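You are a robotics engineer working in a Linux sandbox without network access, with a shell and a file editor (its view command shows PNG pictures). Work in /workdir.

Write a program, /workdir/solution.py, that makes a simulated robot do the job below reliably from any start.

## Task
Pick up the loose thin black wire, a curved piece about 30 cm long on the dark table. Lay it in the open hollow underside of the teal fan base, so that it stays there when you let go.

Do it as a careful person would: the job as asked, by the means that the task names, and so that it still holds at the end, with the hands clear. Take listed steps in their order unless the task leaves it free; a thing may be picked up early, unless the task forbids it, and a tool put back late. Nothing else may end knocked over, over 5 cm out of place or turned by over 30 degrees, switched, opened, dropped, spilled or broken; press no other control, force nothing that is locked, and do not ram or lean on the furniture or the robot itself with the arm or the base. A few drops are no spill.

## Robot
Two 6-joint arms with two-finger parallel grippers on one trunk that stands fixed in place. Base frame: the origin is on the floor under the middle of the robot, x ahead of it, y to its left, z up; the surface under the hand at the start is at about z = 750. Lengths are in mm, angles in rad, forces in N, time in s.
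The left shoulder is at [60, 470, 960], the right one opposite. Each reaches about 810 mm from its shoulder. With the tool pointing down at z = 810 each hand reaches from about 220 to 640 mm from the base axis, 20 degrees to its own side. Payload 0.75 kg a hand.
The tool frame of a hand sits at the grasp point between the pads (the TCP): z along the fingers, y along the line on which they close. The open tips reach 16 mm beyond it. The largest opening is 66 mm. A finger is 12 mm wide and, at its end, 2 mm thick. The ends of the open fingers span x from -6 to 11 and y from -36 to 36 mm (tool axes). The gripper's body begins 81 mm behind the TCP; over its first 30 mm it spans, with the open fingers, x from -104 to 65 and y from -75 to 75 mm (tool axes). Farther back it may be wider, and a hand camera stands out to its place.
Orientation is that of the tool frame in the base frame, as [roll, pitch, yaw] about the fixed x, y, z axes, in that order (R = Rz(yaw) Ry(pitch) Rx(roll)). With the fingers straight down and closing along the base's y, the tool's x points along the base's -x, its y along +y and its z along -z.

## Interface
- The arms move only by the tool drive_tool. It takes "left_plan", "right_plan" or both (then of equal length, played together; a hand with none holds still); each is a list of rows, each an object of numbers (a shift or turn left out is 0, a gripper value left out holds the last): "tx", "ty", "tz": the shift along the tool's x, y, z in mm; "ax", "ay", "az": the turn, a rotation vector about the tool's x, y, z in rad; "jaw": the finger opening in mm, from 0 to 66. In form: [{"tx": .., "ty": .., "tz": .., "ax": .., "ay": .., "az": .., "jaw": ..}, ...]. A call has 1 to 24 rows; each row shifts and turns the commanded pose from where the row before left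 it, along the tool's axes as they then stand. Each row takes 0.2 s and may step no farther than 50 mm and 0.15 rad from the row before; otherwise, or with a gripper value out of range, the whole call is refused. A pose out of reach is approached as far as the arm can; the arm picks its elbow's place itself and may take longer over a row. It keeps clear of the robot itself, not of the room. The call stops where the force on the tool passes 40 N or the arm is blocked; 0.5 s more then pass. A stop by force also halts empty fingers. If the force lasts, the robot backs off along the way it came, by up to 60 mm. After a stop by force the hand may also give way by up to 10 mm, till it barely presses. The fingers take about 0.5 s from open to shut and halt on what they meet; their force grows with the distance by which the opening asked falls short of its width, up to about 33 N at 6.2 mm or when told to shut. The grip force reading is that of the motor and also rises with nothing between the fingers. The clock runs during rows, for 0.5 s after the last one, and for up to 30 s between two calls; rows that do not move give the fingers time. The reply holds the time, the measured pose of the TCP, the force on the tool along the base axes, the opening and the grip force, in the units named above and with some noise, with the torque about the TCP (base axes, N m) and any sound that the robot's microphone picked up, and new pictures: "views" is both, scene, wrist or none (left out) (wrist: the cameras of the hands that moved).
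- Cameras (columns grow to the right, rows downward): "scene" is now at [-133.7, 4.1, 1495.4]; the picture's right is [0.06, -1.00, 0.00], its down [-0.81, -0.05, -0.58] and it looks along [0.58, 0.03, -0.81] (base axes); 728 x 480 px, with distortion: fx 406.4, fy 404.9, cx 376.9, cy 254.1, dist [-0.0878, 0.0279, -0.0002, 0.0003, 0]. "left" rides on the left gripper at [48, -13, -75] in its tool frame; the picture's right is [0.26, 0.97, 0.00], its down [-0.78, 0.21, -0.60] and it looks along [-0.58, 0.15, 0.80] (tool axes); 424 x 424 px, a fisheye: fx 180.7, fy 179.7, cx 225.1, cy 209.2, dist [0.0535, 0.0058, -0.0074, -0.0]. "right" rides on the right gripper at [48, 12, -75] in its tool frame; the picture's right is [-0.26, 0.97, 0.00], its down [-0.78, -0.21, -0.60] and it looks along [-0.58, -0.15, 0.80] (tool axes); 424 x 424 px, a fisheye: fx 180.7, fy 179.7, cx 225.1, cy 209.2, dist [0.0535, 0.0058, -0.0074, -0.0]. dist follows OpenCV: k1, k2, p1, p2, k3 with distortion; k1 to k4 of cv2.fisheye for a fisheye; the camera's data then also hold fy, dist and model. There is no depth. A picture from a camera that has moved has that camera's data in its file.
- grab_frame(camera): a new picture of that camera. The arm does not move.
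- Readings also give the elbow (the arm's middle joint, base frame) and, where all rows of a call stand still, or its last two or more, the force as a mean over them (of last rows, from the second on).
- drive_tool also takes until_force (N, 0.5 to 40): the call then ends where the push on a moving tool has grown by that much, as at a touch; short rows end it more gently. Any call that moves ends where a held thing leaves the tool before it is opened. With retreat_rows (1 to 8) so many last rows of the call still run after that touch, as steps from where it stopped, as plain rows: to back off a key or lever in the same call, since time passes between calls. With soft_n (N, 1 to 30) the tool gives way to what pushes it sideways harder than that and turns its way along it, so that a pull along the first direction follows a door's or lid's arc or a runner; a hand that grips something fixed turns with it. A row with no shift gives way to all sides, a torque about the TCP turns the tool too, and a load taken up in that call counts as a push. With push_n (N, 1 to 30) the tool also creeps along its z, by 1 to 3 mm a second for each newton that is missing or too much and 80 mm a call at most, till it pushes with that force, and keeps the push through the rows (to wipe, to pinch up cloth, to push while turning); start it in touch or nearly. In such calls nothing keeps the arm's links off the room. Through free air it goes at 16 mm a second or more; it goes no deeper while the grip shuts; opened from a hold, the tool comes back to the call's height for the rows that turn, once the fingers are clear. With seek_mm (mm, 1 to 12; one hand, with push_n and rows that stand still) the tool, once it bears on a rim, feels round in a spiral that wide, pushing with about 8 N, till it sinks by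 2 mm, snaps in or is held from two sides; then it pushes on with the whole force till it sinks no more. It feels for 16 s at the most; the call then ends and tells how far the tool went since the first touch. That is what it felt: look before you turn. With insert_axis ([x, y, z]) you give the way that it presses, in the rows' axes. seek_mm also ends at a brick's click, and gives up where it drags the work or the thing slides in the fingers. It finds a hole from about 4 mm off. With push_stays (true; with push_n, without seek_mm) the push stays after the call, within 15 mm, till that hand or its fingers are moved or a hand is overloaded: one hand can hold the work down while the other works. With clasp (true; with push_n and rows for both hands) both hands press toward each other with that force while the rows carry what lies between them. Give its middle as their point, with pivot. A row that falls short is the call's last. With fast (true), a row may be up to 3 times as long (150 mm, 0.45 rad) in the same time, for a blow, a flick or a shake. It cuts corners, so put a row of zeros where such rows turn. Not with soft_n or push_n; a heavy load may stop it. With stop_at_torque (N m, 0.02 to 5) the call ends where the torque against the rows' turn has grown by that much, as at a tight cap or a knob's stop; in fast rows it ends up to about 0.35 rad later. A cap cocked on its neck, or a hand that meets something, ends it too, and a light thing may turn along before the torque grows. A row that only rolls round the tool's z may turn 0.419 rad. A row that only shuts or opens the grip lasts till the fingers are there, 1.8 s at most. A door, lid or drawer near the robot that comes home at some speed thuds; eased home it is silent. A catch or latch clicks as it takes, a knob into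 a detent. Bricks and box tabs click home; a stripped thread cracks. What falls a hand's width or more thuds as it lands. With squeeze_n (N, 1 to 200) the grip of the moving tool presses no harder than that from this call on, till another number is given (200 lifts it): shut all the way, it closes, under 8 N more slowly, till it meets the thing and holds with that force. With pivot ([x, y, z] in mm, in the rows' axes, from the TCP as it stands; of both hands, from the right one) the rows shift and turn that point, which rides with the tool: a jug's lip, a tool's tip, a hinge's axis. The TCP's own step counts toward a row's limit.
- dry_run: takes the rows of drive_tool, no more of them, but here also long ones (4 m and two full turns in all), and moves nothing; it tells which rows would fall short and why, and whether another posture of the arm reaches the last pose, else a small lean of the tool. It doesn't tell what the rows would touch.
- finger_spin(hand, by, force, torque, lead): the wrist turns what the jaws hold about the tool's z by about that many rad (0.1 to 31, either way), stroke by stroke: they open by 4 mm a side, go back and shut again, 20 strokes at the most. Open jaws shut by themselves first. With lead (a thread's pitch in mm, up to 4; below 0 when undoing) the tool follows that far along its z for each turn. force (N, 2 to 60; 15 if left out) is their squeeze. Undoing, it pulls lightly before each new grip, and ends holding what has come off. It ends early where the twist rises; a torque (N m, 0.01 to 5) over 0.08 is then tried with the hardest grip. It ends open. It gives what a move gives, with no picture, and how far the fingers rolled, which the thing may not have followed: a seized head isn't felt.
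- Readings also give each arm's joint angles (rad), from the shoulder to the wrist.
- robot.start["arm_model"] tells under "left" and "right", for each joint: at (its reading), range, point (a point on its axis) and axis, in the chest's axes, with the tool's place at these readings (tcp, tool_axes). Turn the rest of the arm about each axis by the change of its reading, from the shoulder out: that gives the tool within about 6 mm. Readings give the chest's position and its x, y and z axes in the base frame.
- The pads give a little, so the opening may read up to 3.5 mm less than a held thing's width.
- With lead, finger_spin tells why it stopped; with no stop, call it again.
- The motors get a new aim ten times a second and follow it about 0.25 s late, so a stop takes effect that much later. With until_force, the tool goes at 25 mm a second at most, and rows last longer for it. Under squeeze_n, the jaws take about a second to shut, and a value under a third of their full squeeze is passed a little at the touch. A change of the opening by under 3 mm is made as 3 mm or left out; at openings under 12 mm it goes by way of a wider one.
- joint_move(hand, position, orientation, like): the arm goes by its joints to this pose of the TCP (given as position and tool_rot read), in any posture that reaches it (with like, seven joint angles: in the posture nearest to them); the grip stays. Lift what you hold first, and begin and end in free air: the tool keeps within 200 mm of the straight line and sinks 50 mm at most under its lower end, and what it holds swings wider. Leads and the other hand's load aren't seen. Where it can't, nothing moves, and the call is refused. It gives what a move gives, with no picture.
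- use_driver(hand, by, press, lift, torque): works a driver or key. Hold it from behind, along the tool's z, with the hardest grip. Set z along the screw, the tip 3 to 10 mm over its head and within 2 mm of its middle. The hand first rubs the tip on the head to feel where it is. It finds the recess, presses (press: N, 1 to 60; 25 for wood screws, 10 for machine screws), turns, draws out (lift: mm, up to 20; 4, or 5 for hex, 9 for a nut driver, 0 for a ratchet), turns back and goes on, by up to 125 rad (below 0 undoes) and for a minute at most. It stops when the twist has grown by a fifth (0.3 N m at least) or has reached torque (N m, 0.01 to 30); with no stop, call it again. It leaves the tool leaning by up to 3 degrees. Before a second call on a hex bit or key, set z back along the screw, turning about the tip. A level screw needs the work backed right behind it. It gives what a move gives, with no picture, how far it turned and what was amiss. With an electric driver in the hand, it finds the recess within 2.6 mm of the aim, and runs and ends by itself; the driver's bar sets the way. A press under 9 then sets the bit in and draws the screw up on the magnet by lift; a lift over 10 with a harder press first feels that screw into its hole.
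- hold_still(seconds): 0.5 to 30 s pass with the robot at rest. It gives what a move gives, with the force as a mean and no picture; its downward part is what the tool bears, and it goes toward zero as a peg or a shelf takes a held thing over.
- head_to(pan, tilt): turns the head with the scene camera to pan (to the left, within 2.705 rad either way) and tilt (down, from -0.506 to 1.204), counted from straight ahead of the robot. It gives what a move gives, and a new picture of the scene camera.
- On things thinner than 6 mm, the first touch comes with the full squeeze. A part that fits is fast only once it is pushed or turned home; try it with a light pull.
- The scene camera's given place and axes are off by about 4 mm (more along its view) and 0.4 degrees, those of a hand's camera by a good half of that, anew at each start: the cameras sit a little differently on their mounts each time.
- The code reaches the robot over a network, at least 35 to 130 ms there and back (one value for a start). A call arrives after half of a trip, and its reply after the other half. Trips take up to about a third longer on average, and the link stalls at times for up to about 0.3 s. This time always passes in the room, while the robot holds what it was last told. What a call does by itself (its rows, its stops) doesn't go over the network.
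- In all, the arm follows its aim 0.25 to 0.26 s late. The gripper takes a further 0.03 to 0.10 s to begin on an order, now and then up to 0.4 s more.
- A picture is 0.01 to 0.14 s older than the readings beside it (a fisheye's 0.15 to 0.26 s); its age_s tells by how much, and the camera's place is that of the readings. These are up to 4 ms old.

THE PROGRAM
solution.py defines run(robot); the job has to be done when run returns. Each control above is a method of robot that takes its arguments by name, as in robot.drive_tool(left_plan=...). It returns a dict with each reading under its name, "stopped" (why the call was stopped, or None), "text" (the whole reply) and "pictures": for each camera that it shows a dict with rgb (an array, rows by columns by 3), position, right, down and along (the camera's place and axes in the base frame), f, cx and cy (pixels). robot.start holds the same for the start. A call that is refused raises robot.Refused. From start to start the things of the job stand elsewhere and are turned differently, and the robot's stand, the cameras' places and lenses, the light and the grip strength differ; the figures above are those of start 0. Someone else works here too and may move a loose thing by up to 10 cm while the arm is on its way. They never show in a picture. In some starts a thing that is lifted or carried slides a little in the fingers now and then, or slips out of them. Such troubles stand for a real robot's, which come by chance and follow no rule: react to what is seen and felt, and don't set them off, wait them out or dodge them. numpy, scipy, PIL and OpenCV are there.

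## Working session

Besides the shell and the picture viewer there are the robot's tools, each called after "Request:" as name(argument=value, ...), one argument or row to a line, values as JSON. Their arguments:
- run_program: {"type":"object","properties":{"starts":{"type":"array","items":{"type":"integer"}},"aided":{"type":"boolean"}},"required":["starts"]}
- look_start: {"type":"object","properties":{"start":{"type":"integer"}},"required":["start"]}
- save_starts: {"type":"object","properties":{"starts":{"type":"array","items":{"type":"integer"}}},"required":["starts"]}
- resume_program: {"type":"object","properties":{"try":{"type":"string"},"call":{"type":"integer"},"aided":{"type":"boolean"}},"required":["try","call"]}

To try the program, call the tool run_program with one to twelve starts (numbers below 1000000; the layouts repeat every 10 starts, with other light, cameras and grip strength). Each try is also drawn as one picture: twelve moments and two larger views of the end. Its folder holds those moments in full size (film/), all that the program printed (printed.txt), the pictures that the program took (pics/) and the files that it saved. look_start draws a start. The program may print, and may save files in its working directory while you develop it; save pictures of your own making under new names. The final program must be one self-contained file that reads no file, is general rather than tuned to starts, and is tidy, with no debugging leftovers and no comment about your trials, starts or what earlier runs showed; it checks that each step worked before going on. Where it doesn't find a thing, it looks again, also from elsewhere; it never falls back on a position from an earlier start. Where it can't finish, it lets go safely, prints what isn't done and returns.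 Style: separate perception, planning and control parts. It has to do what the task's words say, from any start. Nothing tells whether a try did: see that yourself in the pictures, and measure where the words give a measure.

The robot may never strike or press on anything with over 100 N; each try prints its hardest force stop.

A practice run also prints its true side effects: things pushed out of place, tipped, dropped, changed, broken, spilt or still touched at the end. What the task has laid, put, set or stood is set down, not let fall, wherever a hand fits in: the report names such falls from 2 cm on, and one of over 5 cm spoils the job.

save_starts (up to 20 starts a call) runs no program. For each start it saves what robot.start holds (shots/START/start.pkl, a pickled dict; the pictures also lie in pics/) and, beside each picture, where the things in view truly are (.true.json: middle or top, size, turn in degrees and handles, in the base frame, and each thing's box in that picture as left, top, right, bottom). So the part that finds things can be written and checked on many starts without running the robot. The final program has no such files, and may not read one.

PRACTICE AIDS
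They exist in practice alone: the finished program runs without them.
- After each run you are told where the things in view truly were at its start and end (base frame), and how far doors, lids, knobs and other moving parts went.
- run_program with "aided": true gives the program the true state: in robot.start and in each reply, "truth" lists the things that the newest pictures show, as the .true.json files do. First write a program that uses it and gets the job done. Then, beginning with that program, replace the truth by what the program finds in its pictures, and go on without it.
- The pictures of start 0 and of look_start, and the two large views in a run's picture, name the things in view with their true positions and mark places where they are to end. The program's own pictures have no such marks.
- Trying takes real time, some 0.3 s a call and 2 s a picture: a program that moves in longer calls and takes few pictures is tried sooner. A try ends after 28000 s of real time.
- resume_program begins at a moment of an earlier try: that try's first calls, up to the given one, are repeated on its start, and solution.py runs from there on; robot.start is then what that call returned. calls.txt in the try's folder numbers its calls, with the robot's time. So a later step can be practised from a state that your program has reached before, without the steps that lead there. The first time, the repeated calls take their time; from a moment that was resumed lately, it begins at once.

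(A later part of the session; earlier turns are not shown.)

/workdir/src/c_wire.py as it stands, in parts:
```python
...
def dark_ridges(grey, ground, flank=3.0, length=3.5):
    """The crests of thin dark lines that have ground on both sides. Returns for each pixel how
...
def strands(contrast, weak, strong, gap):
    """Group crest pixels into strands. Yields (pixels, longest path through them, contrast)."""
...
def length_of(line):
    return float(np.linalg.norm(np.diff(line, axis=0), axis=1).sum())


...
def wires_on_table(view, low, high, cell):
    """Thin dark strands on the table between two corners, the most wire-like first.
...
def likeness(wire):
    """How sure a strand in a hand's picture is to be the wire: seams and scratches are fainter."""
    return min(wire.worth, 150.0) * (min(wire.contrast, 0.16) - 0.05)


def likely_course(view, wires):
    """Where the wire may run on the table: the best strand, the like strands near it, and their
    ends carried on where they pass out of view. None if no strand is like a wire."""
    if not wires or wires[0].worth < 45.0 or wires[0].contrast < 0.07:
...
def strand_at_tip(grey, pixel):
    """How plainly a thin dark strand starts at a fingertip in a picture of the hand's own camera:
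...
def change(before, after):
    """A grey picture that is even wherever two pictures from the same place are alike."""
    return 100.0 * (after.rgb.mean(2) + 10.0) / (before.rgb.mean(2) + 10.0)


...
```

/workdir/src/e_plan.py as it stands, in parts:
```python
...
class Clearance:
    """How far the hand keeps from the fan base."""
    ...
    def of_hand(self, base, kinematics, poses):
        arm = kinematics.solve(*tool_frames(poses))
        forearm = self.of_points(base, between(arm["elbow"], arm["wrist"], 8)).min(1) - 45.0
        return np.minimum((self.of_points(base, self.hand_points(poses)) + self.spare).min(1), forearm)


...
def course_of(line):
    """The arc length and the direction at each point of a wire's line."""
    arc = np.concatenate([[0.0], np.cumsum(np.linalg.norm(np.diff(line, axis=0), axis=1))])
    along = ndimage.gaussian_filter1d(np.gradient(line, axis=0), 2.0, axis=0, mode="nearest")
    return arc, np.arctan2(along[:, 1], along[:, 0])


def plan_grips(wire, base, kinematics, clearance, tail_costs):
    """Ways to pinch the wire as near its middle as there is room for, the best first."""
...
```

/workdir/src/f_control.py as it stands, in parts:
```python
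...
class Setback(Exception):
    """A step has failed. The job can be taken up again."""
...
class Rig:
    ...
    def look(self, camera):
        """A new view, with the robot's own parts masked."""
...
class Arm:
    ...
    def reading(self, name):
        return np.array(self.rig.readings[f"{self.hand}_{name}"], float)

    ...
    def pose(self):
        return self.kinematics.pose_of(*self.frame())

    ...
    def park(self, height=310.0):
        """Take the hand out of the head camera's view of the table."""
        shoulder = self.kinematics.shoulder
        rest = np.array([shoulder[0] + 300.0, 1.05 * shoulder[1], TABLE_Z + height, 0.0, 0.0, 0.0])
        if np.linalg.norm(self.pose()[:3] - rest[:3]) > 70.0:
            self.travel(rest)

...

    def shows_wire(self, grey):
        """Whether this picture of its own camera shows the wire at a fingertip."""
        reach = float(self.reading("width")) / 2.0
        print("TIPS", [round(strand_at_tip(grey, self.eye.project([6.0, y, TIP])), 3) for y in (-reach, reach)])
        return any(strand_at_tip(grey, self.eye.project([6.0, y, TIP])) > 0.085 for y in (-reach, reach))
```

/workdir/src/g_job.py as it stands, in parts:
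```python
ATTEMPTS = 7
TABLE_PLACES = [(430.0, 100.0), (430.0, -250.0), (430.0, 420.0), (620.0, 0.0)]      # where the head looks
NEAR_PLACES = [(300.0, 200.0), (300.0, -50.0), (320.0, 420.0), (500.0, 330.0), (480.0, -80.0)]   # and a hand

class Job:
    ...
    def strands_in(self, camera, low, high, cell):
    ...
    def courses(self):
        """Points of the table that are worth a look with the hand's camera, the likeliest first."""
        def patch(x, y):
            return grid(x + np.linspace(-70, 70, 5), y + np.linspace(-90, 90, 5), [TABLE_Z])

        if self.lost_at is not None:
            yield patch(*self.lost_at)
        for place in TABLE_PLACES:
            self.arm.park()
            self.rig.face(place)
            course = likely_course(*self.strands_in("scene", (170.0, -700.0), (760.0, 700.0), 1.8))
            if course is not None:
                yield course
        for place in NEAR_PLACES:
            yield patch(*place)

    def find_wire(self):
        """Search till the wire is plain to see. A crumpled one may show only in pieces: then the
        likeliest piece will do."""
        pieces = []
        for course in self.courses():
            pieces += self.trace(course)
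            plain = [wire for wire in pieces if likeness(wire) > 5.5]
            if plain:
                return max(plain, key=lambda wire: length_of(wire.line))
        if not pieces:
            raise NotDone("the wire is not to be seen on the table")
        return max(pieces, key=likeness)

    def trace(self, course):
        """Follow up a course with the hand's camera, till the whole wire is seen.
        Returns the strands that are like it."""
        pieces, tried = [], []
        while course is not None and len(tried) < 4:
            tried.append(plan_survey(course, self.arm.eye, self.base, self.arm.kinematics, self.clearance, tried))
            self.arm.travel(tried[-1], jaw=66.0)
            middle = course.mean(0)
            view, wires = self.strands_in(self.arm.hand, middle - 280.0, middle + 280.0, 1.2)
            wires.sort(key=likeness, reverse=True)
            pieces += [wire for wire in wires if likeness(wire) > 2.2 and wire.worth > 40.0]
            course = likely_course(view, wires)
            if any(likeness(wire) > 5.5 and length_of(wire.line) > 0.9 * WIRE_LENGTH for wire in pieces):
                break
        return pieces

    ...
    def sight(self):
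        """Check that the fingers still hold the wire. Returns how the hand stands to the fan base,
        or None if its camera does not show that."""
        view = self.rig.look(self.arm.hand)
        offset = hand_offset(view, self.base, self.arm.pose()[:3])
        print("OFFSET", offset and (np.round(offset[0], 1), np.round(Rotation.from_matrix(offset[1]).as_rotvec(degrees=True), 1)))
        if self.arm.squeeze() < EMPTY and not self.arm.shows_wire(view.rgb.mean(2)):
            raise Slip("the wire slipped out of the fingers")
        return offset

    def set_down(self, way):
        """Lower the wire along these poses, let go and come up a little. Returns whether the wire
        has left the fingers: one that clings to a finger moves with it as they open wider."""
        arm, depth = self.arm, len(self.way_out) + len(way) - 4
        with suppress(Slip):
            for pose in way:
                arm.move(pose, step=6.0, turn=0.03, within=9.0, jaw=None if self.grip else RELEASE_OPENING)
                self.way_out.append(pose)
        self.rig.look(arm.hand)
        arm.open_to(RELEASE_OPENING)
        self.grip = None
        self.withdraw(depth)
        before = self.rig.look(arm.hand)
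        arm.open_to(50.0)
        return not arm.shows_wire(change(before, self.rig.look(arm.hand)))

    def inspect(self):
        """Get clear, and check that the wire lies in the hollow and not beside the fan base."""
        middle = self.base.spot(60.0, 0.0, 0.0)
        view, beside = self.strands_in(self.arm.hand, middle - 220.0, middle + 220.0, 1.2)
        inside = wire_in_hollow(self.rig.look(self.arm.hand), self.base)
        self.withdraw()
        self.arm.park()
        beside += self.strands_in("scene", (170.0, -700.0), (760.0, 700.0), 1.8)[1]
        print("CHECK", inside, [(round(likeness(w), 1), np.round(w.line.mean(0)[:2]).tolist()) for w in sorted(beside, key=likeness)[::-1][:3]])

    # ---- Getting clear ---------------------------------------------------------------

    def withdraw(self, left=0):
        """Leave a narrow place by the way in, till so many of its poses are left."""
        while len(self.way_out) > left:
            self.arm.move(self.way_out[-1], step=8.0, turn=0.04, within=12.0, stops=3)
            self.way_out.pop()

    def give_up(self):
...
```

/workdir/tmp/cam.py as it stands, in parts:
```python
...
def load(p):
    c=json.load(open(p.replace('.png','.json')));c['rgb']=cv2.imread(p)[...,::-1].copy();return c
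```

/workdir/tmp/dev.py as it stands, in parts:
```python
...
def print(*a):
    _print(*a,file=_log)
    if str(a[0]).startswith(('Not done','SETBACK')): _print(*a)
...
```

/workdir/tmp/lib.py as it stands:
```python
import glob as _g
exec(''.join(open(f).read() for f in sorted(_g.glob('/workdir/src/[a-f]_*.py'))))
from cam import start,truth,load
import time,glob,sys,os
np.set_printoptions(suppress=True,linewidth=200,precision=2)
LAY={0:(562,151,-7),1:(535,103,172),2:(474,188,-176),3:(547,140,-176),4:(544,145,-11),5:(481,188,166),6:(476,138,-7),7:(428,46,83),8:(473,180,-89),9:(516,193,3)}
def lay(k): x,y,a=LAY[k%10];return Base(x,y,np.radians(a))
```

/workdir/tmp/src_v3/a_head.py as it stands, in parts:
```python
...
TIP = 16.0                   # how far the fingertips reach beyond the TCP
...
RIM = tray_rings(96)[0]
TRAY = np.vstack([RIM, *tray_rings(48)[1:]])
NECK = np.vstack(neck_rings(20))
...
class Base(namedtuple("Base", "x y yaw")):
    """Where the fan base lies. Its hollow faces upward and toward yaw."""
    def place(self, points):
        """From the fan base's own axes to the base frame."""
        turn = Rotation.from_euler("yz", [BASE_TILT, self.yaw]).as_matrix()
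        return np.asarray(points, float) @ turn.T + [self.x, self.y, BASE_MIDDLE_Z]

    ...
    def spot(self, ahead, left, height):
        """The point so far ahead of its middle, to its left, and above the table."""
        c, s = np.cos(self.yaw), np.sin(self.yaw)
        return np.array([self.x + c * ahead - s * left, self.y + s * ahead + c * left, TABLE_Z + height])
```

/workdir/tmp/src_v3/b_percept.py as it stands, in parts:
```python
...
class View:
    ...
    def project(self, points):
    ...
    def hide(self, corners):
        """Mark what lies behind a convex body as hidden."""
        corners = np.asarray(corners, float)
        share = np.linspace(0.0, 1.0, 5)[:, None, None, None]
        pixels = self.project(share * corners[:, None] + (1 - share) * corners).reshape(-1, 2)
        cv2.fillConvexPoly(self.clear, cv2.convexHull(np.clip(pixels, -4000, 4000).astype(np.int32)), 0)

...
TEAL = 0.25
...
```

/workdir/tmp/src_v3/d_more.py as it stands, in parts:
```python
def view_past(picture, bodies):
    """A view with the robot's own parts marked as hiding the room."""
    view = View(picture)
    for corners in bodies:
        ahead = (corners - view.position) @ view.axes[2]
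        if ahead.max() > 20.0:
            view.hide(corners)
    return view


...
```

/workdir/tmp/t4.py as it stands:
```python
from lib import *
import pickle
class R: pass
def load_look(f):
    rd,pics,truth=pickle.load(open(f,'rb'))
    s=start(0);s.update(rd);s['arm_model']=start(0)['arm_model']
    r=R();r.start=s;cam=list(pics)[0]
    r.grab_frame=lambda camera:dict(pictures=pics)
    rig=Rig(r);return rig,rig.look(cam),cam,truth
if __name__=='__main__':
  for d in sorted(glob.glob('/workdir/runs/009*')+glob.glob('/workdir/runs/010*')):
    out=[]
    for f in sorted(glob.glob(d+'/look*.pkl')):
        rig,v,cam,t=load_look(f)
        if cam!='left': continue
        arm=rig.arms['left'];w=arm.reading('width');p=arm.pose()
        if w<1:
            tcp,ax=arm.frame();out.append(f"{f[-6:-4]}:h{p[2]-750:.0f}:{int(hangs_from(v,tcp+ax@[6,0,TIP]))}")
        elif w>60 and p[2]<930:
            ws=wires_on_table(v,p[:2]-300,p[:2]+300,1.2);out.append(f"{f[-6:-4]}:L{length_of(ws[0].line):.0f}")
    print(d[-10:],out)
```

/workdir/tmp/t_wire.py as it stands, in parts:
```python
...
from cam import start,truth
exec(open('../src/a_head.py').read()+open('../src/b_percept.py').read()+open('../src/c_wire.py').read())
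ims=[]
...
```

```bash
cd /workdir/runs; for s in 80 81 82 84 86 87 88 89; do echo == $s; grep -E "^(OFFSET|CHECK|PLAN|TIPS|SETBACK)" 019_start$s/log.txt | cut -c1-200; done; grep -B9 "^TIPS" 019_start84/log.txt | cut -c1-140 | head -12; ls 019_start8[246]/*.pkl | tr '\n' ' '
```

```text
== 80
PLAN [557.5  154.23   6.16] [ 22.6   0.  148.3]
OFFSET (array([-2.5,  6.2, -2.8]), array([ 1.3, -0.5,  0.1]))
OFFSET (array([-4.4,  2.1, -0.8]), array([ 1.1, -1. ,  0.3]))
TIPS [np.float64(0.068), np.float64(0.044)]
CHECK 0.0 [(9.7, [273.0, 316.0]), (np.float64(2.8), [263.0, 137.0]), (np.float64(1.6), [712.0, -652.0])]
== 81
PLAN [524.56 105.34   3.01] [32.   0.   5.5]
OFFSET (array([-13. ,  -2.6,  -5.1]), array([-2.7, -0.2, -0.7]))
OFFSET (array([-15. ,  -4.9,  -5.7]), array([-2.7, -0.5, -0.6]))
TIPS [np.float64(0.067), np.float64(0.053)]
CHECK 86.37654768233843 [(8.2, [295.0, 191.0]), (5.1, [285.0, 124.0]), (np.float64(0.6), [736.0, -680.0])]
== 82
PLAN [472.73 181.84   3.21] [32.   0.   1.6]
OFFSET (array([-3.7, -1.5, -4.2]), array([ 1.2,  1.2, -1.4]))
OFFSET (array([-3.1, -2.2, -2. ]), array([ 1.3,  1.2, -1.3]))
TIPS [np.float64(0.104), np.float64(0.091)]
TIPS [np.float64(0.059), np.float64(0.07)]
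CHECK 159.1970231015246 [(13.3, [303.0, 233.0]), (np.float64(4.9), [349.0, 339.0]), (np.float64(2.7), [266.0, 188.0])]
== 84
PLAN [547.48 153.19   6.1 ] [ 21.5   0.  141.3]
OFFSET (array([-1.8,  8.4, -5.7]), array([0.8, 1.1, 0.7]))
OFFSET (array([ 0.2,  9.8, -4.5]), array([0.3, 1.5, 0.6]))
TIPS [np.float64(0.094), np.float64(0.074)]
TIPS [np.float64(0.098), np.float64(0.072)]
TIPS [np.float64(0.109), np.float64(0.111)]
== 86
PLAN [477.46 137.07   6.15] [28.3  0.  36.9]
OFFSET (array([-2.4,  0.9,  0. ]), array([-1.9,  0.5,  0.1]))
OFFSET (array([ 0.5, -1. ,  2.8]), array([-2.3,  0.1,  0.8]))
TIPS [np.float64(0.147), np.float64(0.07)]
TIPS [np.float64(0.158), np.float64(0.095)]
TIPS [np.float64(0.13), np.float64(0.11)]
== 87
PLAN [434.32  37.92   1.46] [32.  0.  5.]
OFFSET (array([ 7.8, -8.3, -7. ]), array([ 1.5, -3.3, -0.1]))
OFFSET (array([ 8.7, -9.8, -8.2]), array([ 1.9, -3.2, -0.3]))
TIPS [np.float64(0.043), np.float64(0.055)]
CHECK 0.0 [(13.3, [273.0, 248.0]), (np.float64(6.9), [266.0, 79.0]), (np.float64(1.4), [720.0, -691.0])]
== 88
PLAN [465.63 183.78   4.76] [32.   0.   6.7]
OFFSET (array([-12.2,   3.6,  -8.2]), array([-2.2,  2.5,  2.7]))
OFFSET (array([-6.6,  5.9, -5.8]), array([-2.3,  2.4,  3.4]))
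TIPS [np.float64(0.082), np.float64(0.052)]
CHECK 0.0 [(16.1, [267.0, 366.0]), (np.float64(5.3), [257.0, 185.0]), (np.float64(1.9), [730.0, -627.0])]
== 89
PLAN [519.34 189.77   6.32] [28.3  0.  37.3]
OFFSET (array([-2.6, -1.2, -1.1]), array([-4.2,  3.3,  2.9]))
OFFSET (array([-1. , -0.9,  3.7]), array([-4.3,  2.9,  4.7]))
TIPS [np.float64(0.07), np.float64(0.078)]
CHECK 35.36898575613357 [(11.6, [273.0, 351.0]), (np.float64(5.0), [263.0, 183.0]), (np.float64(1.5), [729.0, -615.0])]
  t=44.4 l n=4 [648.42, 120.37, 834.2, -0.46, 0.32, -0.52] F=[-16.9, 10.6, 2.7] w=15.9 g=0.2  
  t=45.2 l n=1 [650.05, 118.57, 836.21, -0.47, 0.33, -0.52] F=[11.4, -6.1, 3.2] w=15.9 g=0.0  
  t=46.7 l n=4 [647.27, 119.28, 840.06, -0.42, 0.41, -0.44] F=[23.3, -12.2, -6.3] w=15.9 g=0.1  
  t=48.2 l n=4 [650.36, 119.88, 862.9, -0.45, 0.41, -0.44] F=[17.5, -9.0, -6.3] w=15.9 g=0.0  
  t=49.6 l n=4 [654.54, 121.18, 891.93, -0.46, 0.5, -0.36] F=[23.0, -13.2, -3.3] w=15.9 g=0.2  
  t=51.0 l n=4 [655.42, 123.85, 915.27, -0.44, 0.59, -0.28] F=[21.8, -10.1, -3.6] w=15.9 g=0.0  
TRUE look 5 left [250.0, 233.0, 751.0] local [-305, 30, 1] [[-269, 178, 1], [-269, 178, 1], [-325, -53, 1], [-245, -54, 1]] 2.0 base [544.0,
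  t=52.8 l n=4 [655.16, 123.81, 916.07, -0.44, 0.6, -0.28] F=[17.6, -8.7, -4.9] w=50.0 g=0.0  
TRUE look 6 left [250.0, 233.0, 751.0] local [-305, 30, 1] [[-269, 178, 1], [-269, 178, 1], [-325, -53, 1], [-245, -54, 1]] 2.0 base [544.0,
TIPS [np.float64(0.094), np.float64(0.074)]
--
  t=63.0 l n=4 [651.32, 118.28, 839.03, -0.46, 0.33, -0.52] F=[-24.3, 15.1, 0.9] w=15.9 g=0.1  
019_start82/look01.pkl 019_start82/look02.pkl 019_start82/look03.pkl 019_start82/look04.pkl 019_start82/look05.pkl 019_start82/look06.pkl 019_start82/look07.pkl 019_start82/look08.pkl 019_start82/look09.pkl 019_start82/look10.pkl 019_start82/look11.pkl 019_start82/look12.pkl 019_start84/look01.pkl 019_start84/look02.pkl 019_start84/look03.pkl 019_start84/look04.pkl 019_start84/look05.pkl 019_start84/look06.pkl 019_start84/look07.pkl 019_start84/look08.pkl 019_start84/look09.pkl 019_start84/look10.pkl 019_start84/look11.pkl 019_start84/look12.pkl 019_start86/look01.pkl 019_start86/look02.pkl 019_start86/look03.pkl 019_start86/look04.pkl 019_start86/look05.pkl 019_start86/look06.pkl 019_start86/look07.pkl 019_start86/look08.pkl 019_start86/look09.pkl 019_start86/look10.pkl 019_start86/look11.pkl 019_start86/look12.pkl 
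```

```bash
cd /workdir/tmp && export OMP_NUM_THREADS=1 OPENBLAS_NUM_THREADS=1 && cat > t7.py <<'EOF'
from t4 import *
ims=[]
for s in (82,84,86,88):
    d=f'/workdir/runs/019_start{s}/'
    _,a,_,_=load_look(d+'look05.pkl');rig,b,_,_=load_look(d+'look06.pkl')
    c=change(a,b);arm=rig.arms['left']
    im=np.dstack([np.clip(128+(c-100)*3,0,255)]*3).astype(np.uint8)
    for y in(-25,25): cv2.circle(im,tuple(arm.eye.project([6,y,TIP]).astype(int)),2,(0,0,255),-1)
    ims.append(np.vstack([cv2.resize(x[70:230,120:330],None,fx=2,fy=2) for x in (b.rgb[...,::-1].astype(np.uint8),im)]))
cv2.imwrite('m.png',np.hstack(ims))
EOF
python3 t7.py
```

```text
(no output)
```

View /workdir/tmp/m.png

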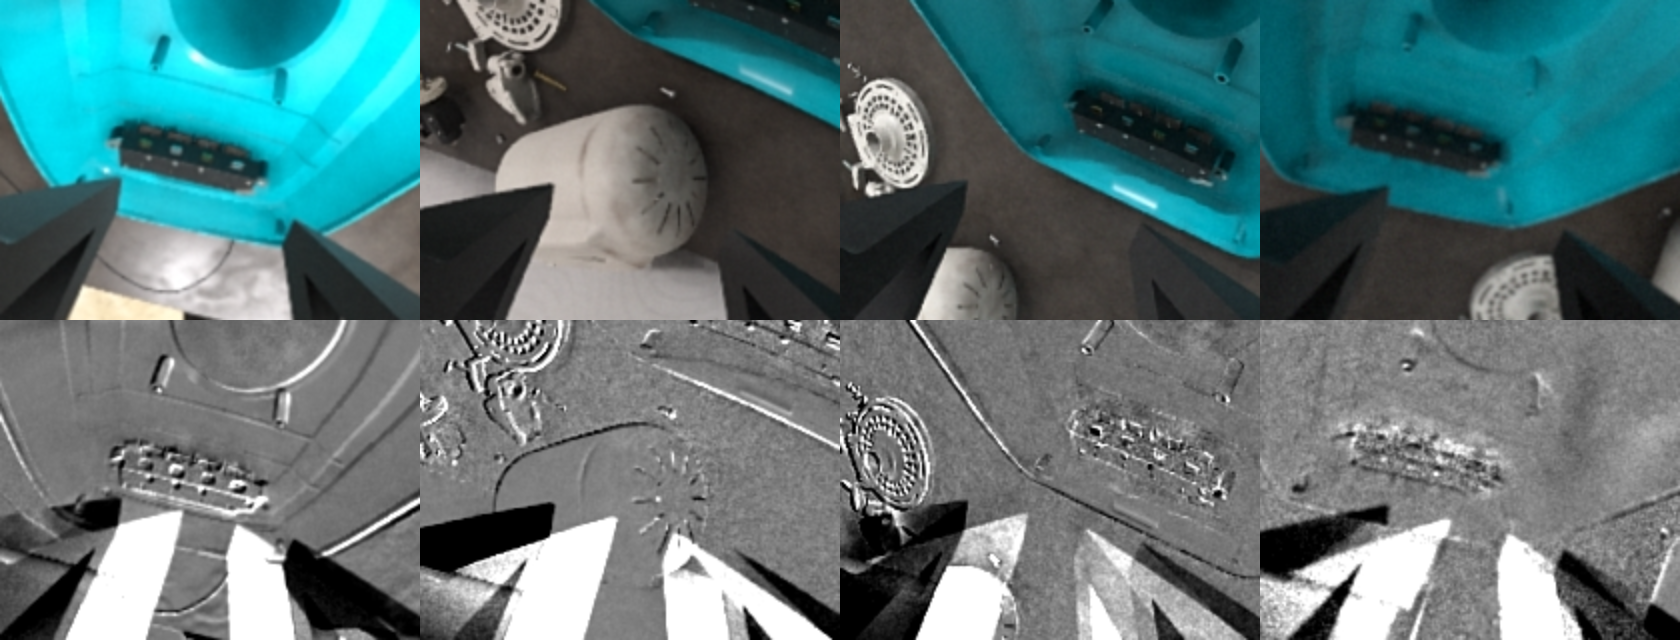

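```bash
cd /workdir/tmp && export OMP_NUM_THREADS=1 OPENBLAS_NUM_THREADS=1 && cat > t8.py <<'EOF'
from t4 import *
import re
def change(before, after):
    darkest = ndimage.minimum_filter(cv2.GaussianBlur(before.rgb.mean(2),(0,0),0.6), 3)
    return 100.0 * np.minimum((after.rgb.mean(2) + 10.0) / (darkest + 10.0), 1.0)
for s in (80,81,82,84,86,87,88,89):
    d=f'/workdir/runs/019_start{s}/'
    _,a,_,_=load_look(d+'look05.pkl');rig,b,_,_=load_look(d+'look06.pkl')
    c=change(a,b);arm=rig.arms['left']
    print(s,[round(strand_at_tip(c,arm.eye.project([6,y,TIP])),3) for y in(-25,25)])
import copy
for d in sorted(glob.glob('/workdir/runs/018_start7[1-35-9]')):
    out=[]
    for f in sorted(glob.glob(d+'/look*.pkl'))[5:12]:
        rig,v,cam,t=load_look(f)
        if cam!='left' or rig.arms['left'].reading('width')>3: continue
        a=copy.copy(v);a.rgb=cv2.morphologyEx(v.rgb,cv2.MORPH_CLOSE,np.ones((7,7)))*0.5+0.5*cv2.medianBlur(v.rgb.astype(np.uint8),11)
        out.append(round(strand_at_tip(change(a,v),rig.arms['left'].eye.project([6,0,TIP])),3))
    print(d[-2:],out)
EOF
python3 t8.py
cat > t9.py <<'EOF'
from t4 import *
import pickle
D=[]
for d,lab in [(d,1) for d in sorted(glob.glob('/workdir/runs/018_start7[1-35-9]'))]+[(d,0) for d in sorted(glob.glob('/workdir/runs/019_start*'))]:
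    for f in sorted(glob.glob(d+'/look*.pkl')):
        rd,pics,t=pickle.load(open(f,'rb'))
        if 'left' in pics and 45<rd['left_width']<55:
            rig,v,cam,t=load_look(f);b=lay(int(d[-2:]))
            D.append((d[-2:],lab,v.__dict__,tuple(b)));break
pickle.dump(D,open('hollow.pkl','wb'));print(len(D))
EOF
python3 t9.py
```

```text
80 [np.float64(0.048), np.float64(0.061)]
81 [np.float64(0.028), np.float64(0.026)]
82 [np.float64(0.027), np.float64(0.018)]
84 [np.float64(0.045), np.float64(0.043)]
86 [np.float64(0.114), np.float64(0.122)]
87 [np.float64(0.002), np.float64(0.004)]
88 [np.float64(0.015), np.float64(0.021)]
89 [np.float64(0.049), np.float64(0.041)]
16Traceback (most recent call last):
  File "/workdir/tmp/t8.py", line 18, in <module>
    out.append(round(strand_at_tip(change(a,v),rig.arms['left'].eye.project([6,0,TIP])),3))
                     ~~~~~~~~~~~~~^^^^^^^^^^^^^^^^^^^^^^^^^^^^^^^^^^^^^^^^^^^^^^^^^^^^^
  File "<string>", line 523, in strand_at_tip
  File "<string>", line 523, in <genexpr>
  File "<string>", line 345, in dark_ridges
cv2.error: OpenCV(4.12.0) /io/opencv/modules/imgproc/src/filter.dispatch.cpp:1527: error: (-215:Assertion failed) !_src.empty() in function 'filter2D'
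```

```bash
cd /workdir/tmp && export OMP_NUM_THREADS=1 OPENBLAS_NUM_THREADS=1 && sed -i "s/    r=R();r.start=s;cam=list(pics)\[0\]/    s['pictures']=dict(s['pictures'],**{k:v for k,v in pics.items() if k!='scene'});r=R();r.start=s;cam=list(pics)[0]/" t4.py && python3 t8.py | sed 's/np.float64//g'
cat > t10.py <<'EOF'
from lib import *
import pickle
D=pickle.load(open('hollow.pkl','rb'))
ims=[]
def detect(view,base):
    hollow = np.zeros(view.clear.shape, np.uint8)
    cv2.fillPoly(hollow, [np.round(view.project(base.place(RIM))).astype(np.int32)], 1)
    ground = (ndimage.maximum_filter(view.teal, 3) > TEAL) & (hollow > 0) & (view.clear > 0)
    cyan=view.rgb[..., 1:].mean(2)
    dark,_ = dark_ridges(cyan, ground, flank=3.0,length=2.5)
    pale,_ = dark_ridges(100.0*np.clip(view.teal,0,1)+20, ground, flank=3.0,length=2.5)
    contrast=np.minimum(dark,2*ndimage.maximum_filter(pale,3))
    return dark,pale,contrast
for s,lab,dct,b in D:
    v=object.__new__(View);v.__dict__.update(dct);base=Base(*b)
    dark,pale,c=detect(v,base)
    S=list(strands(c,0.06,0.12,3.0))
    sc=np.linalg.norm(base.spot(70.0, 0.0, 45.0) - v.position) / v.focal[0]
    print(s,lab,[f'{length_of(l)*sc:.0f}/{k:.2f}' for _,l,k in S])
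    x,y=v.project(base.spot(80,0,40)).astype(int);x=np.clip(x,70,354);y=max(y,50)
    im=(255*(v.rgb/255)**.7).astype(np.uint8)[...,::-1].copy()
    o=np.dstack([pale*700,c*900,dark*500]).clip(0,255).astype(np.uint8)
    ims.append(np.vstack([cv2.resize(k[y-50:y+40,x-70:x+70],None,fx=1.6,fy=1.6) for k in (im,o)]))
cv2.imwrite('m.png',np.vstack([np.hstack(ims[:8]),np.hstack(ims[8:])]))
EOF
python3 t10.py
```

```text
80 [(0.032), (0.008)]
81 [(0.024), (0.02)]
82 [(0.033), (0.041)]
84 [(0.018), (0.054)]
86 [(0.068), (0.022)]
87 [(0.003), (0.005)]
88 [(0.025), (0.013)]
89 [(0.005), (0.0)]
71 [(0.192), (0.192), (0.12)]
72 [(0.194), (0.176), (0.116)]
73 [(0.2), (0.193), (0.128)]
75 [(0.2), (0.172), (0.129)]
76 [(0.2), (0.194), (0.125)]
77 [(0.081), (0.153), (0.121)]
78 [(0.2), (0.2), (0.039)]
79 [(0.2), (0.169), (0.184)]
71 1 ['17/0.17', '29/0.13', '11/0.16', '13/0.24', '6/0.10', '6/0.10', '4/0.10']
72 1 ['11/0.19', '21/0.11', '15/0.17', '26/0.15', '6/0.16']
73 1 ['14/0.17', '4/0.08', '30/0.12', '20/0.15', '31/0.11']
75 1 ['9/0.13', '73/0.13', '20/0.12', '18/0.16', '6/0.19', '9/0.14', '3/0.09']
76 1 ['3/0.14', '6/0.12']
77 1 ['8/0.25', '8/0.10', '9/0.11', '8/0.12']
78 1 ['7/0.25', '9/0.12', '16/0.09', '12/0.09', '4/0.10', '8/0.17', '20/0.14', '6/0.11']
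79 1 ['6/0.11', '20/0.18', '7/0.13', '6/0.11', '5/0.08']
80 0 ['11/0.09']
81 0 ['12/0.16', '8/0.12', '5/0.11', '3/0.10']
82 0 ['14/0.15', '6/0.17', '8/0.11', '4/0.09']
84 0 ['4/0.11', '4/0.14', '9/0.15']
86 0 ['13/0.10', '13/0.17', '5/0.12', '5/0.11']
87 0 ['8/0.15', '9/0.10', '11/0.11', '6/0.11', '8/0.12']
88 0 ['6/0.27', '39/0.13', '12/0.10', '7/0.10', '19/0.16', '6/0.14', '8/0.14']
89 0 ['8/0.14', '5/0.15', '5/0.10', '3/0.12']
```

View /workdir/tmp/m.png

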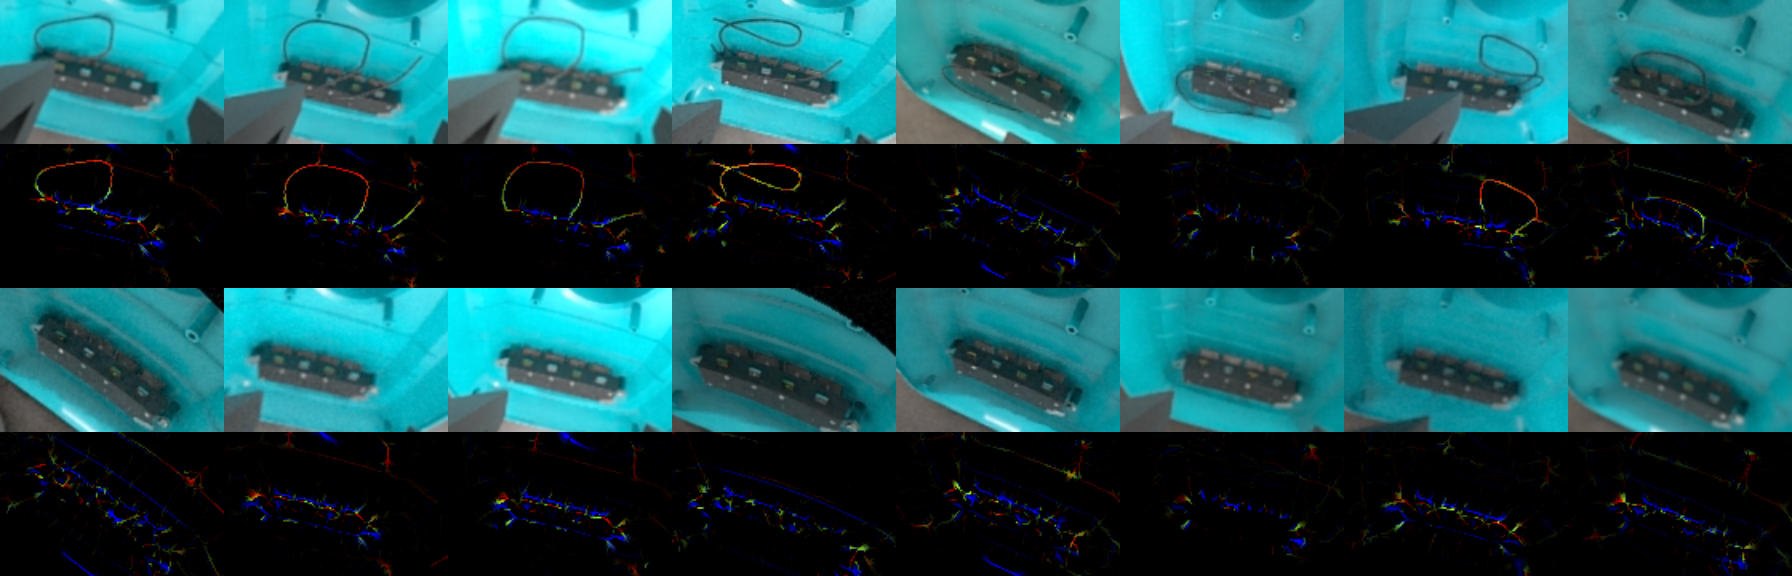

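```bash
cd /workdir/tmp && export OMP_NUM_THREADS=1 OPENBLAS_NUM_THREADS=1 && cat > t10.py <<'EOF'
from lib import *
import pickle
D=pickle.load(open('hollow.pkl','rb'))
ims=[]
def disc(n): return cv2.getStructuringElement(cv2.MORPH_ELLIPSE,(n,n))
def detect(view,base):
    hollow = np.zeros(view.clear.shape, np.uint8)
    cv2.fillPoly(hollow, [np.round(view.project(base.place(RIM))).astype(np.int32)], 1)
    grey=cv2.GaussianBlur(view.rgb[...,1:].mean(2),(0,0),0.6)+5
    solid=cv2.morphologyEx(cv2.morphologyEx((view.teal<TEAL).astype(np.uint8),cv2.MORPH_CLOSE,disc(3)),cv2.MORPH_OPEN,disc(7))
    free=(hollow>0)&(view.clear>0)&(cv2.dilate(solid,disc(5))==0)
    c=np.log(cv2.morphologyEx(grey,cv2.MORPH_CLOSE,disc(5))/grey)*free
    return c,free
for s,lab,dct,b in D:
    v=object.__new__(View);v.__dict__.update(dct);base=Base(*b)
    c,free=detect(v,base)
    S=list(strands(c,0.06,0.12,3.0))
    sc=np.linalg.norm(base.spot(70.0, 0.0, 45.0) - v.position) / v.focal[0]
    print(s,lab,sorted([(round(length_of(l)*sc),round(k,2)) for _,l,k in S])[::-1][:5])
    x,y=v.project(base.spot(80,0,40)).astype(int);x=np.clip(x,70,354);y=max(y,50)
    im=(255*(v.rgb/255)**.7).astype(np.uint8)[...,::-1].copy()
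    o=np.dstack([~free*90,c*900,c*900]).clip(0,255).astype(np.uint8)
    ims.append(np.vstack([cv2.resize(k[y-50:y+40,x-70:x+70],None,fx=1.6,fy=1.6) for k in (im,o)]))
cv2.imwrite('m.png',np.vstack([np.hstack(ims[:8]),np.hstack(ims[8:])]))
EOF
python3 t10.py
```

```text
71 1 [(153, 0.12), (102, 0.21), (32, 0.13), (31, 0.09), (30, 0.13)]
72 1 [(132, 0.22), (111, 0.1), (43, 0.09), (30, 0.16), (25, 0.13)]
73 1 [(154, 0.14), (137, 0.17), (83, 0.09), (29, 0.08), (25, 0.13)]
75 1 [(141, 0.1), (125, 0.25), (48, 0.14), (39, 0.16), (38, 0.11)]
76 1 [(144, 0.12), (54, 0.11), (28, 0.18), (23, 0.13), (22, 0.12)]
77 1 [(68, 0.17), (49, 0.12), (40, 0.16), (38, 0.16), (33, 0.14)]
78 1 [(97, 0.2), (53, 0.12), (36, 0.17), (22, 0.11), (16, 0.1)]
79 1 [(130, 0.11), (79, 0.18), (26, 0.13), (14, 0.11), (9, 0.17)]
80 0 [(70, 0.11), (60, 0.13), (22, 0.11), (20, 0.15), (18, 0.12)]
81 0 [(173, 0.13), (38, 0.15), (33, 0.13), (33, 0.13), (28, 0.09)]
82 0 [(168, 0.15), (124, 0.1), (41, 0.14), (40, 0.1), (25, 0.14)]
84 0 [(66, 0.09), (25, 0.16), (25, 0.11), (11, 0.11), (11, 0.09)]
86 0 [(151, 0.11), (75, 0.15), (58, 0.12), (36, 0.16), (17, 0.11)]
87 0 [(73, 0.18), (32, 0.1), (24, 0.1), (14, 0.1), (12, 0.12)]
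88 0 [(96, 0.14), (56, 0.17), (15, 0.09), (14, 0.09), (12, 0.1)]
89 0 [(143, 0.11), (21, 0.16), (18, 0.1), (14, 0.1), (13, 0.13)]
```

View /workdir/tmp/m.png

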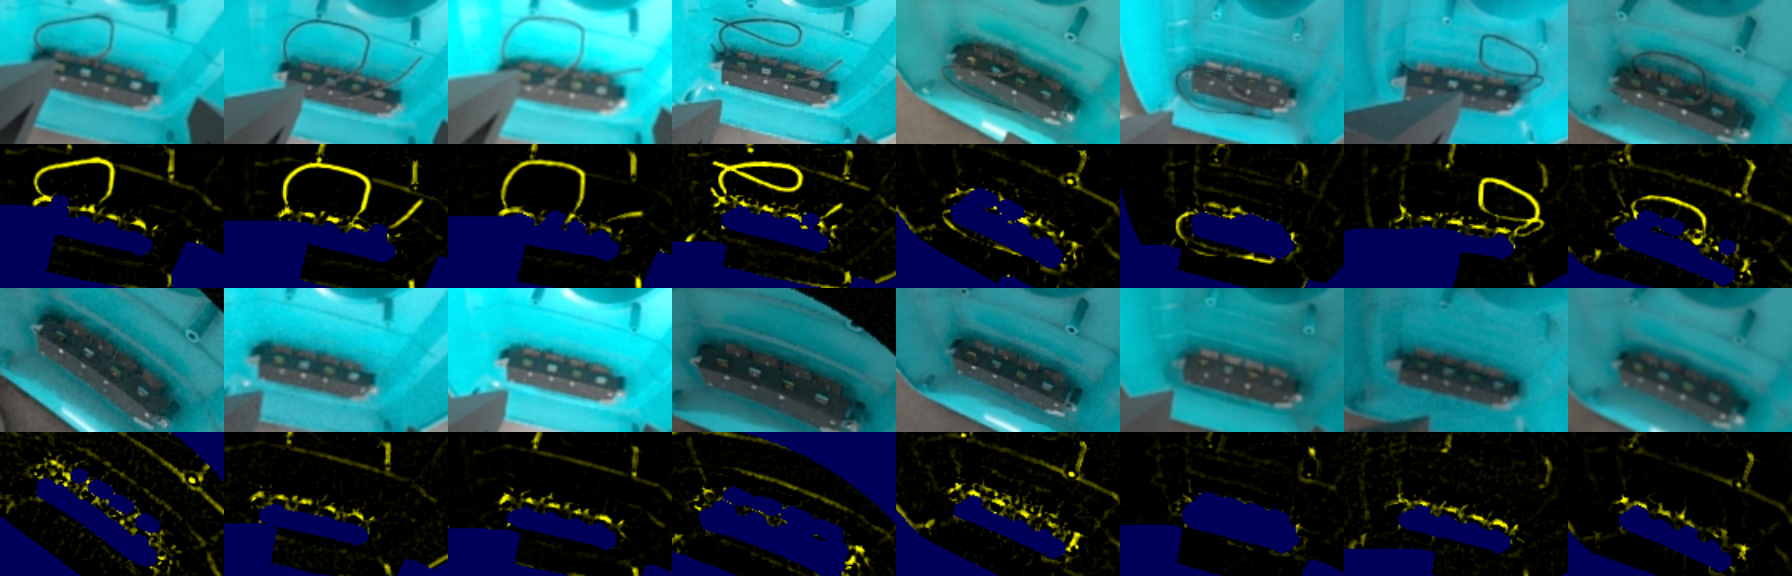

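```bash
cd /workdir/tmp && export OMP_NUM_THREADS=1 OPENBLAS_NUM_THREADS=1 && grep -hE "^(WIRES|GRIP)" ../runs/018_start77/log.txt ../runs/018_start74/log.txt| head -20 | cut -c1-200; grep -n dry_run ../runs/018_start77/calls.txt ../runs/018_start74/calls.txt | head; cat > t11.py <<'EOF'
from t4 import *
cl=Clearance()
for s,k,base,tc in ((77,4,Base(419.2,43.8,1.43),{1:.5,-1:0}),(74,3,Base(550,145,np.radians(-11)),{1:25,-1:0})):
  for k in (3,4):
    rig,v,cam,t=load_look(f'/workdir/runs/018_start{s}/look{k:02d}.pkl')
    if cam!='left': continue
    for part in (TRAY, NECK): v.hide(base.place(part))
    w=sorted(wires_on_table(v,(0,-50),(560,500),1.2),key=likeness)[-1]
    arc,_=course_of(w.line);print(s,k,arc[-1],w.line[::10,:2].round().tolist())
    G=plan_grips(w,base,rig.arms['left'].kinematics,cl,tc)
    for g in G[:60:3]: print('   ',g.pose.round(2),round(g.hang),g.tail, cl.of_hand(base,rig.arms['left'].kinematics,g.pose[None]))
EOF
python3 t11.py
```

```text
WIRES 1 ['152/152/0.16', '67/65/0.13', '80/38/0.11', '51/15/0.13']
WIRES 2 ['342/315/0.17', '148/79/0.05', '30/30/0.04', '11/11/0.04']
GRIP [249.48 255.03 750.     0.     0.    -2.04] (np.float64(260.9312724832167), -1) {1: np.float64(0.5645476527832765), -1: np.float64(0.0)}
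WIRES 3 ['16/16/0.04', '18/6/0.06', '14/4/0.05', '17/3/0.05']
WIRES 4 ['166/22/0.12', '44/26/0.08', '85/13/0.23', '23/23/0.08']
WIRES 5 ['38/38/0.09', '339/9/0.28', '17/17/0.08', '17/17/0.07']
WIRES 6 ['57/41/0.08', '22/22/0.10', '63/16/0.11', '104/12/0.11']
WIRES 7 ['38/38/0.16', '21/21/0.07', '14/14/0.10', '82/8/0.18']
WIRES 8 ['143/91/0.05', '13/5/0.23', '16/16/0.04', '15/15/0.04']
WIRES 9 ['12/12/0.04', '10/10/0.04', '8/8/0.04', '8/4/0.04']
WIRES 10 ['21/12/0.17', '70/12/0.10', '21/21/0.04', '37/8/0.06']
WIRES 11 ['16/16/0.04', '16/15/0.04', '11/11/0.04', '16/7/0.05']
WIRES 12 ['146/105/0.06', '69/52/0.08', '19/19/0.04', '14/14/0.04']
WIRES 13 ['85/41/0.05', '30/28/0.06', '33/33/0.05', '19/19/0.05']
WIRES 1 ['162/162/0.12', '74/74/0.12', '216/16/0.22', '31/16/0.12']
WIRES 2 ['183/158/0.14', '142/141/0.15', '76/76/0.06', '93/44/0.06']
WIRES 3 ['356/335/0.13', '69/43/0.05', '30/7/0.20', '15/14/0.05']
GRIP [259.41 266.38 750.     0.     0.    -2.01] (np.float64(236.21507634888215), -1) {1: 25.0, -1: np.float64(0.0)}
../runs/018_start77/calls.txt:10:10 21.2 s dry_run
../runs/018_start77/calls.txt:11:11 21.2 s dry_run
../runs/018_start77/calls.txt:12:12 21.3 s dry_run
../runs/018_start74/calls.txt:14:14 27.0 s dry_run
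../runs/018_start74/calls.txt:15:15 27.1 s dry_run
../runs/018_start74/calls.txt:16:16 27.2 s dry_run
../runs/018_start74/calls.txt:17:17 27.3 s dry_run
77 3 356.18216097511475 [[279.0, 89.0], [253.0, 76.0], [224.0, 82.0], [200.0, 99.0], [190.0, 127.0], [196.0, 156.0], [211.0, 181.0], [227.0, 206.0], [241.0, 233.0], [252.0, 260.0], [268.0, 286.0], [286.0, 309.0]]
    [245.89 246.63 750.     0.     0.    -1.95] 255 -1 [59.06]
    [243.84 241.01 750.     0.     0.     1.2 ] 249 1 [60.66]
    [248.03 252.22 750.     0.     0.     1.14] 261 1 [65.12]
    [250.79 257.54 750.     0.     0.    -2.06] 267 -1 [65.12]
    [250.79 257.54 750.     0.     0.     1.08] 267 1 [65.12]
    [241.61 235.45 750.     0.07   0.19   1.19] 243 1 [65.6]
    [253.85 262.69 750.     0.     0.    -2.1 ] 273 -1 [68.12]
    [253.85 262.69 750.     0.     0.     1.04] 273 1 [68.12]
    [243.84 241.01 750.     0.07   0.19   1.2 ] 249 1 [66.57]
    [237.06 224.36 750.     0.17   0.36  -2.01] 231 -1 [65.6]
    [231.31 213.86 750.     0.2    0.35   1.05] 219 1 [60.]
    [245.89 246.63 750.     0.07   0.19   1.19] 255 1 [69.97]
    [228.38 208.63 750.     0.21   0.34  -2.13] 213 -1 [56.14]
    [260.03 272.96 750.     0.     0.    -2.11] 285 -1 [72.11]
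    [228.38 208.63 750.     0.21   0.34   1.01] 213 1 [56.14]
    [248.03 252.22 750.     0.08   0.18   1.14] 261 1 [73.43]
    [250.79 257.54 750.    -0.09  -0.18  -2.06] 267 -1 [55.71]
    [225.22 203.54 750.     0.24   0.32   0.94] 207 1 [51.85]
    [263.1  278.1  750.     0.     0.     1.02] 291 1 [69.97]
    [241.61 235.45 750.     0.15   0.37   1.19] 243 1 [73.43]
74 3 142.2345598130927 [[241.0, 239.0], [256.0, 265.0], [269.0, 292.0], [285.0, 318.0], [303.0, 342.0]]
    [273.44 300.16 750.     0.     0.     1.02] 260 -1 [120.55]
    [279.9  310.4  750.     0.     0.    -2.14] 269 -1 [120.94]
    [265.17 284.06 750.     0.     0.     1.17] 279 -1 [116.84]
    [273.44 300.16 750.    -0.11  -0.17   1.02] 260 -1 [112.68]
    [276.74 305.24 750.    -0.11  -0.17  -2.14] 263 -1 [112.18]
    [270.18 295.06 750.     0.1    0.17   1.06] 266 -1 [125.88]
    [279.9  310.4  750.    -0.11  -0.17  -2.14] 269 -1 [113.64]
    [267.42 289.68 750.    -0.09  -0.18   1.13] 272 -1 [111.41]
    [283.24 315.45 750.    -0.11  -0.17  -2.15] 276 -1 [115.2]
    [265.17 284.06 750.     0.08   0.18   1.17] 279 -1 [125.13]
    [286.59 320.49 750.    -0.11  -0.17  -2.16] 282 -1 [116.84]
    [273.44 300.16 750.    -0.21  -0.34   1.02] 260 -1 [107.05]
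    [263.05 278.39 750.     0.08   0.18   1.15] 285 -1 [123.]
    [276.74 305.24 750.     0.21   0.34  -2.14] 263 -1 [139.43]
    [304.73 344.68 750.     0.     0.    -2.31] 312 -1 [132.54]
    [270.18 295.06 750.     0.19   0.35   1.06] 266 -1 [135.8]
    [260.23 273.04 750.     0.09   0.18   1.13] 291 -1 [120.94]
    [279.9  310.4  750.    -0.22  -0.34  -2.14] 269 -1 [107.74]
    [308.99 348.99 750.     0.     0.    -2.31] 318 -1 [132.54]
    [267.42 289.68 750.     0.17   0.36   1.13] 272 -1 [135.8]
74 4 356.5205468806718 [[301.0, 125.0], [274.0, 115.0], [244.0, 120.0], [220.0, 137.0], [208.0, 164.0], [214.0, 193.0], [229.0, 218.0], [246.0, 243.0], [261.0, 269.0], [274.0, 296.0], [290.0, 321.0], [308.0, 345.0]]
    [244.52 240.26 750.     0.     0.    -2.21] 207 -1 [108.94]
    [254.2  255.4  750.     0.     0.    -2.06] 225 -1 [112.68]
    [240.8  235.57 750.     0.     0.    -2.23] 201 -1 [110.43]
    [259.24 266.27 750.     0.     0.    -2.  ] 237 -1 [112.18]
    [230.68 220.81 750.     0.22   0.33  -2.16] 183 -1 [113.44]
    [251.18 250.23 750.     0.1    0.17  -2.11] 219 -1 [115.1]
    [236.86 231.05 750.     0.     0.    -2.2 ] 195 -1 [109.04]
    [254.2  255.4  750.     0.09   0.18  -2.06] 225 -1 [116.84]
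    [256.62 260.88 750.    -0.09  -0.18  -2.02] 231 -1 [106.53]
    [244.52 240.26 750.     0.24   0.32  -2.21] 207 -1 [117.43]
    [247.97 245.16 750.    -0.11  -0.17  -2.16] 213 -1 [107.79]
    [247.97 245.16 750.     0.22   0.33  -2.16] 213 -1 [119.44]
    [247.97 245.16 750.     0.     0.     0.98] 213 1 [110.23]
    [251.18 250.23 750.     0.21   0.34  -2.11] 219 -1 [121.52]
    [251.18 250.23 750.     0.     0.     1.03] 219 1 [111.41]
    [254.2  255.4  750.     0.19   0.35  -2.06] 225 -1 [123.67]
    [240.8  235.57 750.     0.12   0.16   0.91] 201 1 [113.64]
    [236.86 231.05 750.     0.12   0.16   0.94] 195 1 [112.18]
    [266.3  282.78 750.    -0.08  -0.18  -2.01] 255 -1 [110.23]
    [278.66 303.27 750.     0.     0.    -2.13] 279 -1 [120.55]
```

```bash
cd /workdir/tmp && export OMP_NUM_THREADS=1 OPENBLAS_NUM_THREADS=1 && cat > t12.py <<'EOF'
from t4 import *
for d in sorted(glob.glob('/workdir/runs/018_start*'))+sorted(glob.glob('/workdir/runs/016_start*'))+sorted(glob.glob('/workdir/runs/019_start*')):
    out=[]
    for f in sorted(glob.glob(d+'/look*.pkl'))[:14]:
        rd,pics,t=pickle.load(open(f,'rb'))
        if 'left' not in pics or rd['left_width']>4.5 or rd['left_position'][2]<900: continue
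        rig,v,cam,t=load_look(f)
        out.append(round(float(strand_at_tip(v.rgb.mean(2),rig.arms['left'].eye.project([6,0,TIP]))),3))
    print(d[-11:],out)
EOF
python3 t12.py
```

```text
018_start70 [0.2, 0.2, 0.2]
018_start71 [0.196, 0.199]
018_start72 [0.185, 0.181]
018_start73 [0.2, 0.2]
018_start74 [0.2, 0.2, 0.2]
018_start75 [0.2, 0.192]
018_start76 [0.2, 0.2]
018_start77 [0.068, 0.185]
018_start78 [0.188, 0.2]
018_start79 [0.2, 0.164]
016_start60 []
016_start61 []
016_start62 []
016_start63 [0.2, 0.2]
016_start64 [0.178, 0.068]
016_start65 [0.188]
016_start66 []
016_start67 []
016_start68 []
016_start69 [0.2]
019_start80 [0.04, 0.09]
019_start81 [0.086, 0.109]
019_start82 [0.101, 0.107]
019_start84 [0.042, 0.053]
019_start86 [0.061, 0.105]
019_start87 [0.056, 0.113]
019_start88 [0.175, 0.05]
019_start89 [0.055, 0.097]
```

```bash
cd /workdir && python3 - <<'EOF'
p='src/c_wire.py';s=open(p).read()
a=s.index('def change(');b=s.index('def view_past')
s=s[:a]+'''def darkened(before, after):
    """A grey picture of what is dark in the second of two views from one place, and was not
    in the first. The arm may have crept by a pixel between them."""
    darkest = ndimage.minimum_filter(cv2.GaussianBlur(before.rgb.mean(2), (0, 0), 0.6), 3)
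    return 100.0 * np.minimum((after.rgb.mean(2) + 10.0) / (darkest + 10.0), 1.0)


'''+s[b:]
s=s.replace('''    return min(wire.worth, 150.0) * (min(wire.contrast, 0.16) - 0.05)
''','''    return min(wire.worth, 150.0) * (min(wire.contrast, 0.16) - 0.05)


def is_plain(wire):
    return likeness(wire) > 5.5 and wire.contrast > 0.095
''')
s=s.replace("How sure a strand in a hand's picture is to be","How sure a strand is to be")
open(p,'w').write(s)

p='src/f_control.py';s=open(p).read()
a=s.index('    def shows_wire')
s=s[:a]+'''    def strand_at_tips(self, grey):
        """How plainly this picture of its own camera shows a strand at either fingertip."""
        reach = float(self.reading("width")) / 2.0
        return max(strand_at_tip(grey, self.eye.project([6.0, y, TIP])) for y in (-reach, reach))


'''
open(p,'w').write(s)

p='src/g_job.py';s=open(p).read()
s=s.replace("not self.arm.shows_wire(view.rgb.mean(2))","self.arm.strand_at_tips(view.rgb.mean(2)) < 0.15")
s=s.replace('''        return not arm.shows_wire(change(before, self.rig.look(arm.hand)))
''','''        score = arm.strand_at_tips(darkened(before, self.rig.look(arm.hand)))
        print("CHECK cling", score)
        return score < 0.09
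''')
a=s.index('    def inspect');b=s.index('    # ---- Getting clear')
s=s[:a]+'''    def inspect(self):
        """Get clear, and check from the hand and from the head that the wire has stayed in the
        hollow: none of it may lie on the table."""
        middle = self.base.spot(60.0, 0.0, 0.0)
        wires = self.strands_in(self.arm.hand, middle - 220.0, middle + 220.0, 1.2)[1]
        self.withdraw()
        self.arm.park()
        wires += self.strands_in("scene", *TABLE_CORNERS, 1.8)[1]
        print("CHECK table", [(round(likeness(w), 1), np.round(w.line.mean(0)[:2]).tolist()) for w in sorted(wires, key=likeness)[::-1][:2]])
        for wire in filter(is_plain, wires):
            self.lost_at = wire.line.mean(0)[:2]
            raise Setback("the wire has ended up on the table")

'''+s[b:]
s=s.replace('''self.strands_in("scene", (170.0, -700.0), (760.0, 700.0), 1.8)''','''self.strands_in("scene", *TABLE_CORNERS, 1.8)''')
s=s.replace("ATTEMPTS = 7\n","ATTEMPTS = 7\nTABLE_CORNERS = (170.0, -700.0), (760.0, 700.0)\n")
s=s.replace("plain = [wire for wire in pieces if likeness(wire) > 5.5]","plain = list(filter(is_plain, pieces))")
s=s.replace("any(likeness(wire) > 5.5 and length_of","any(is_plain(wire) and length_of")
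open(p,'w').write(s)
EOF
sed -i "s/ n=5 / n=4 /" tmp/summ.py; sh tmp/build.sh && echo ok
```

```text
okTraceback (most recent call last):
  File "<stdin>", line 2, in <module>
ValueError: substring not found
```

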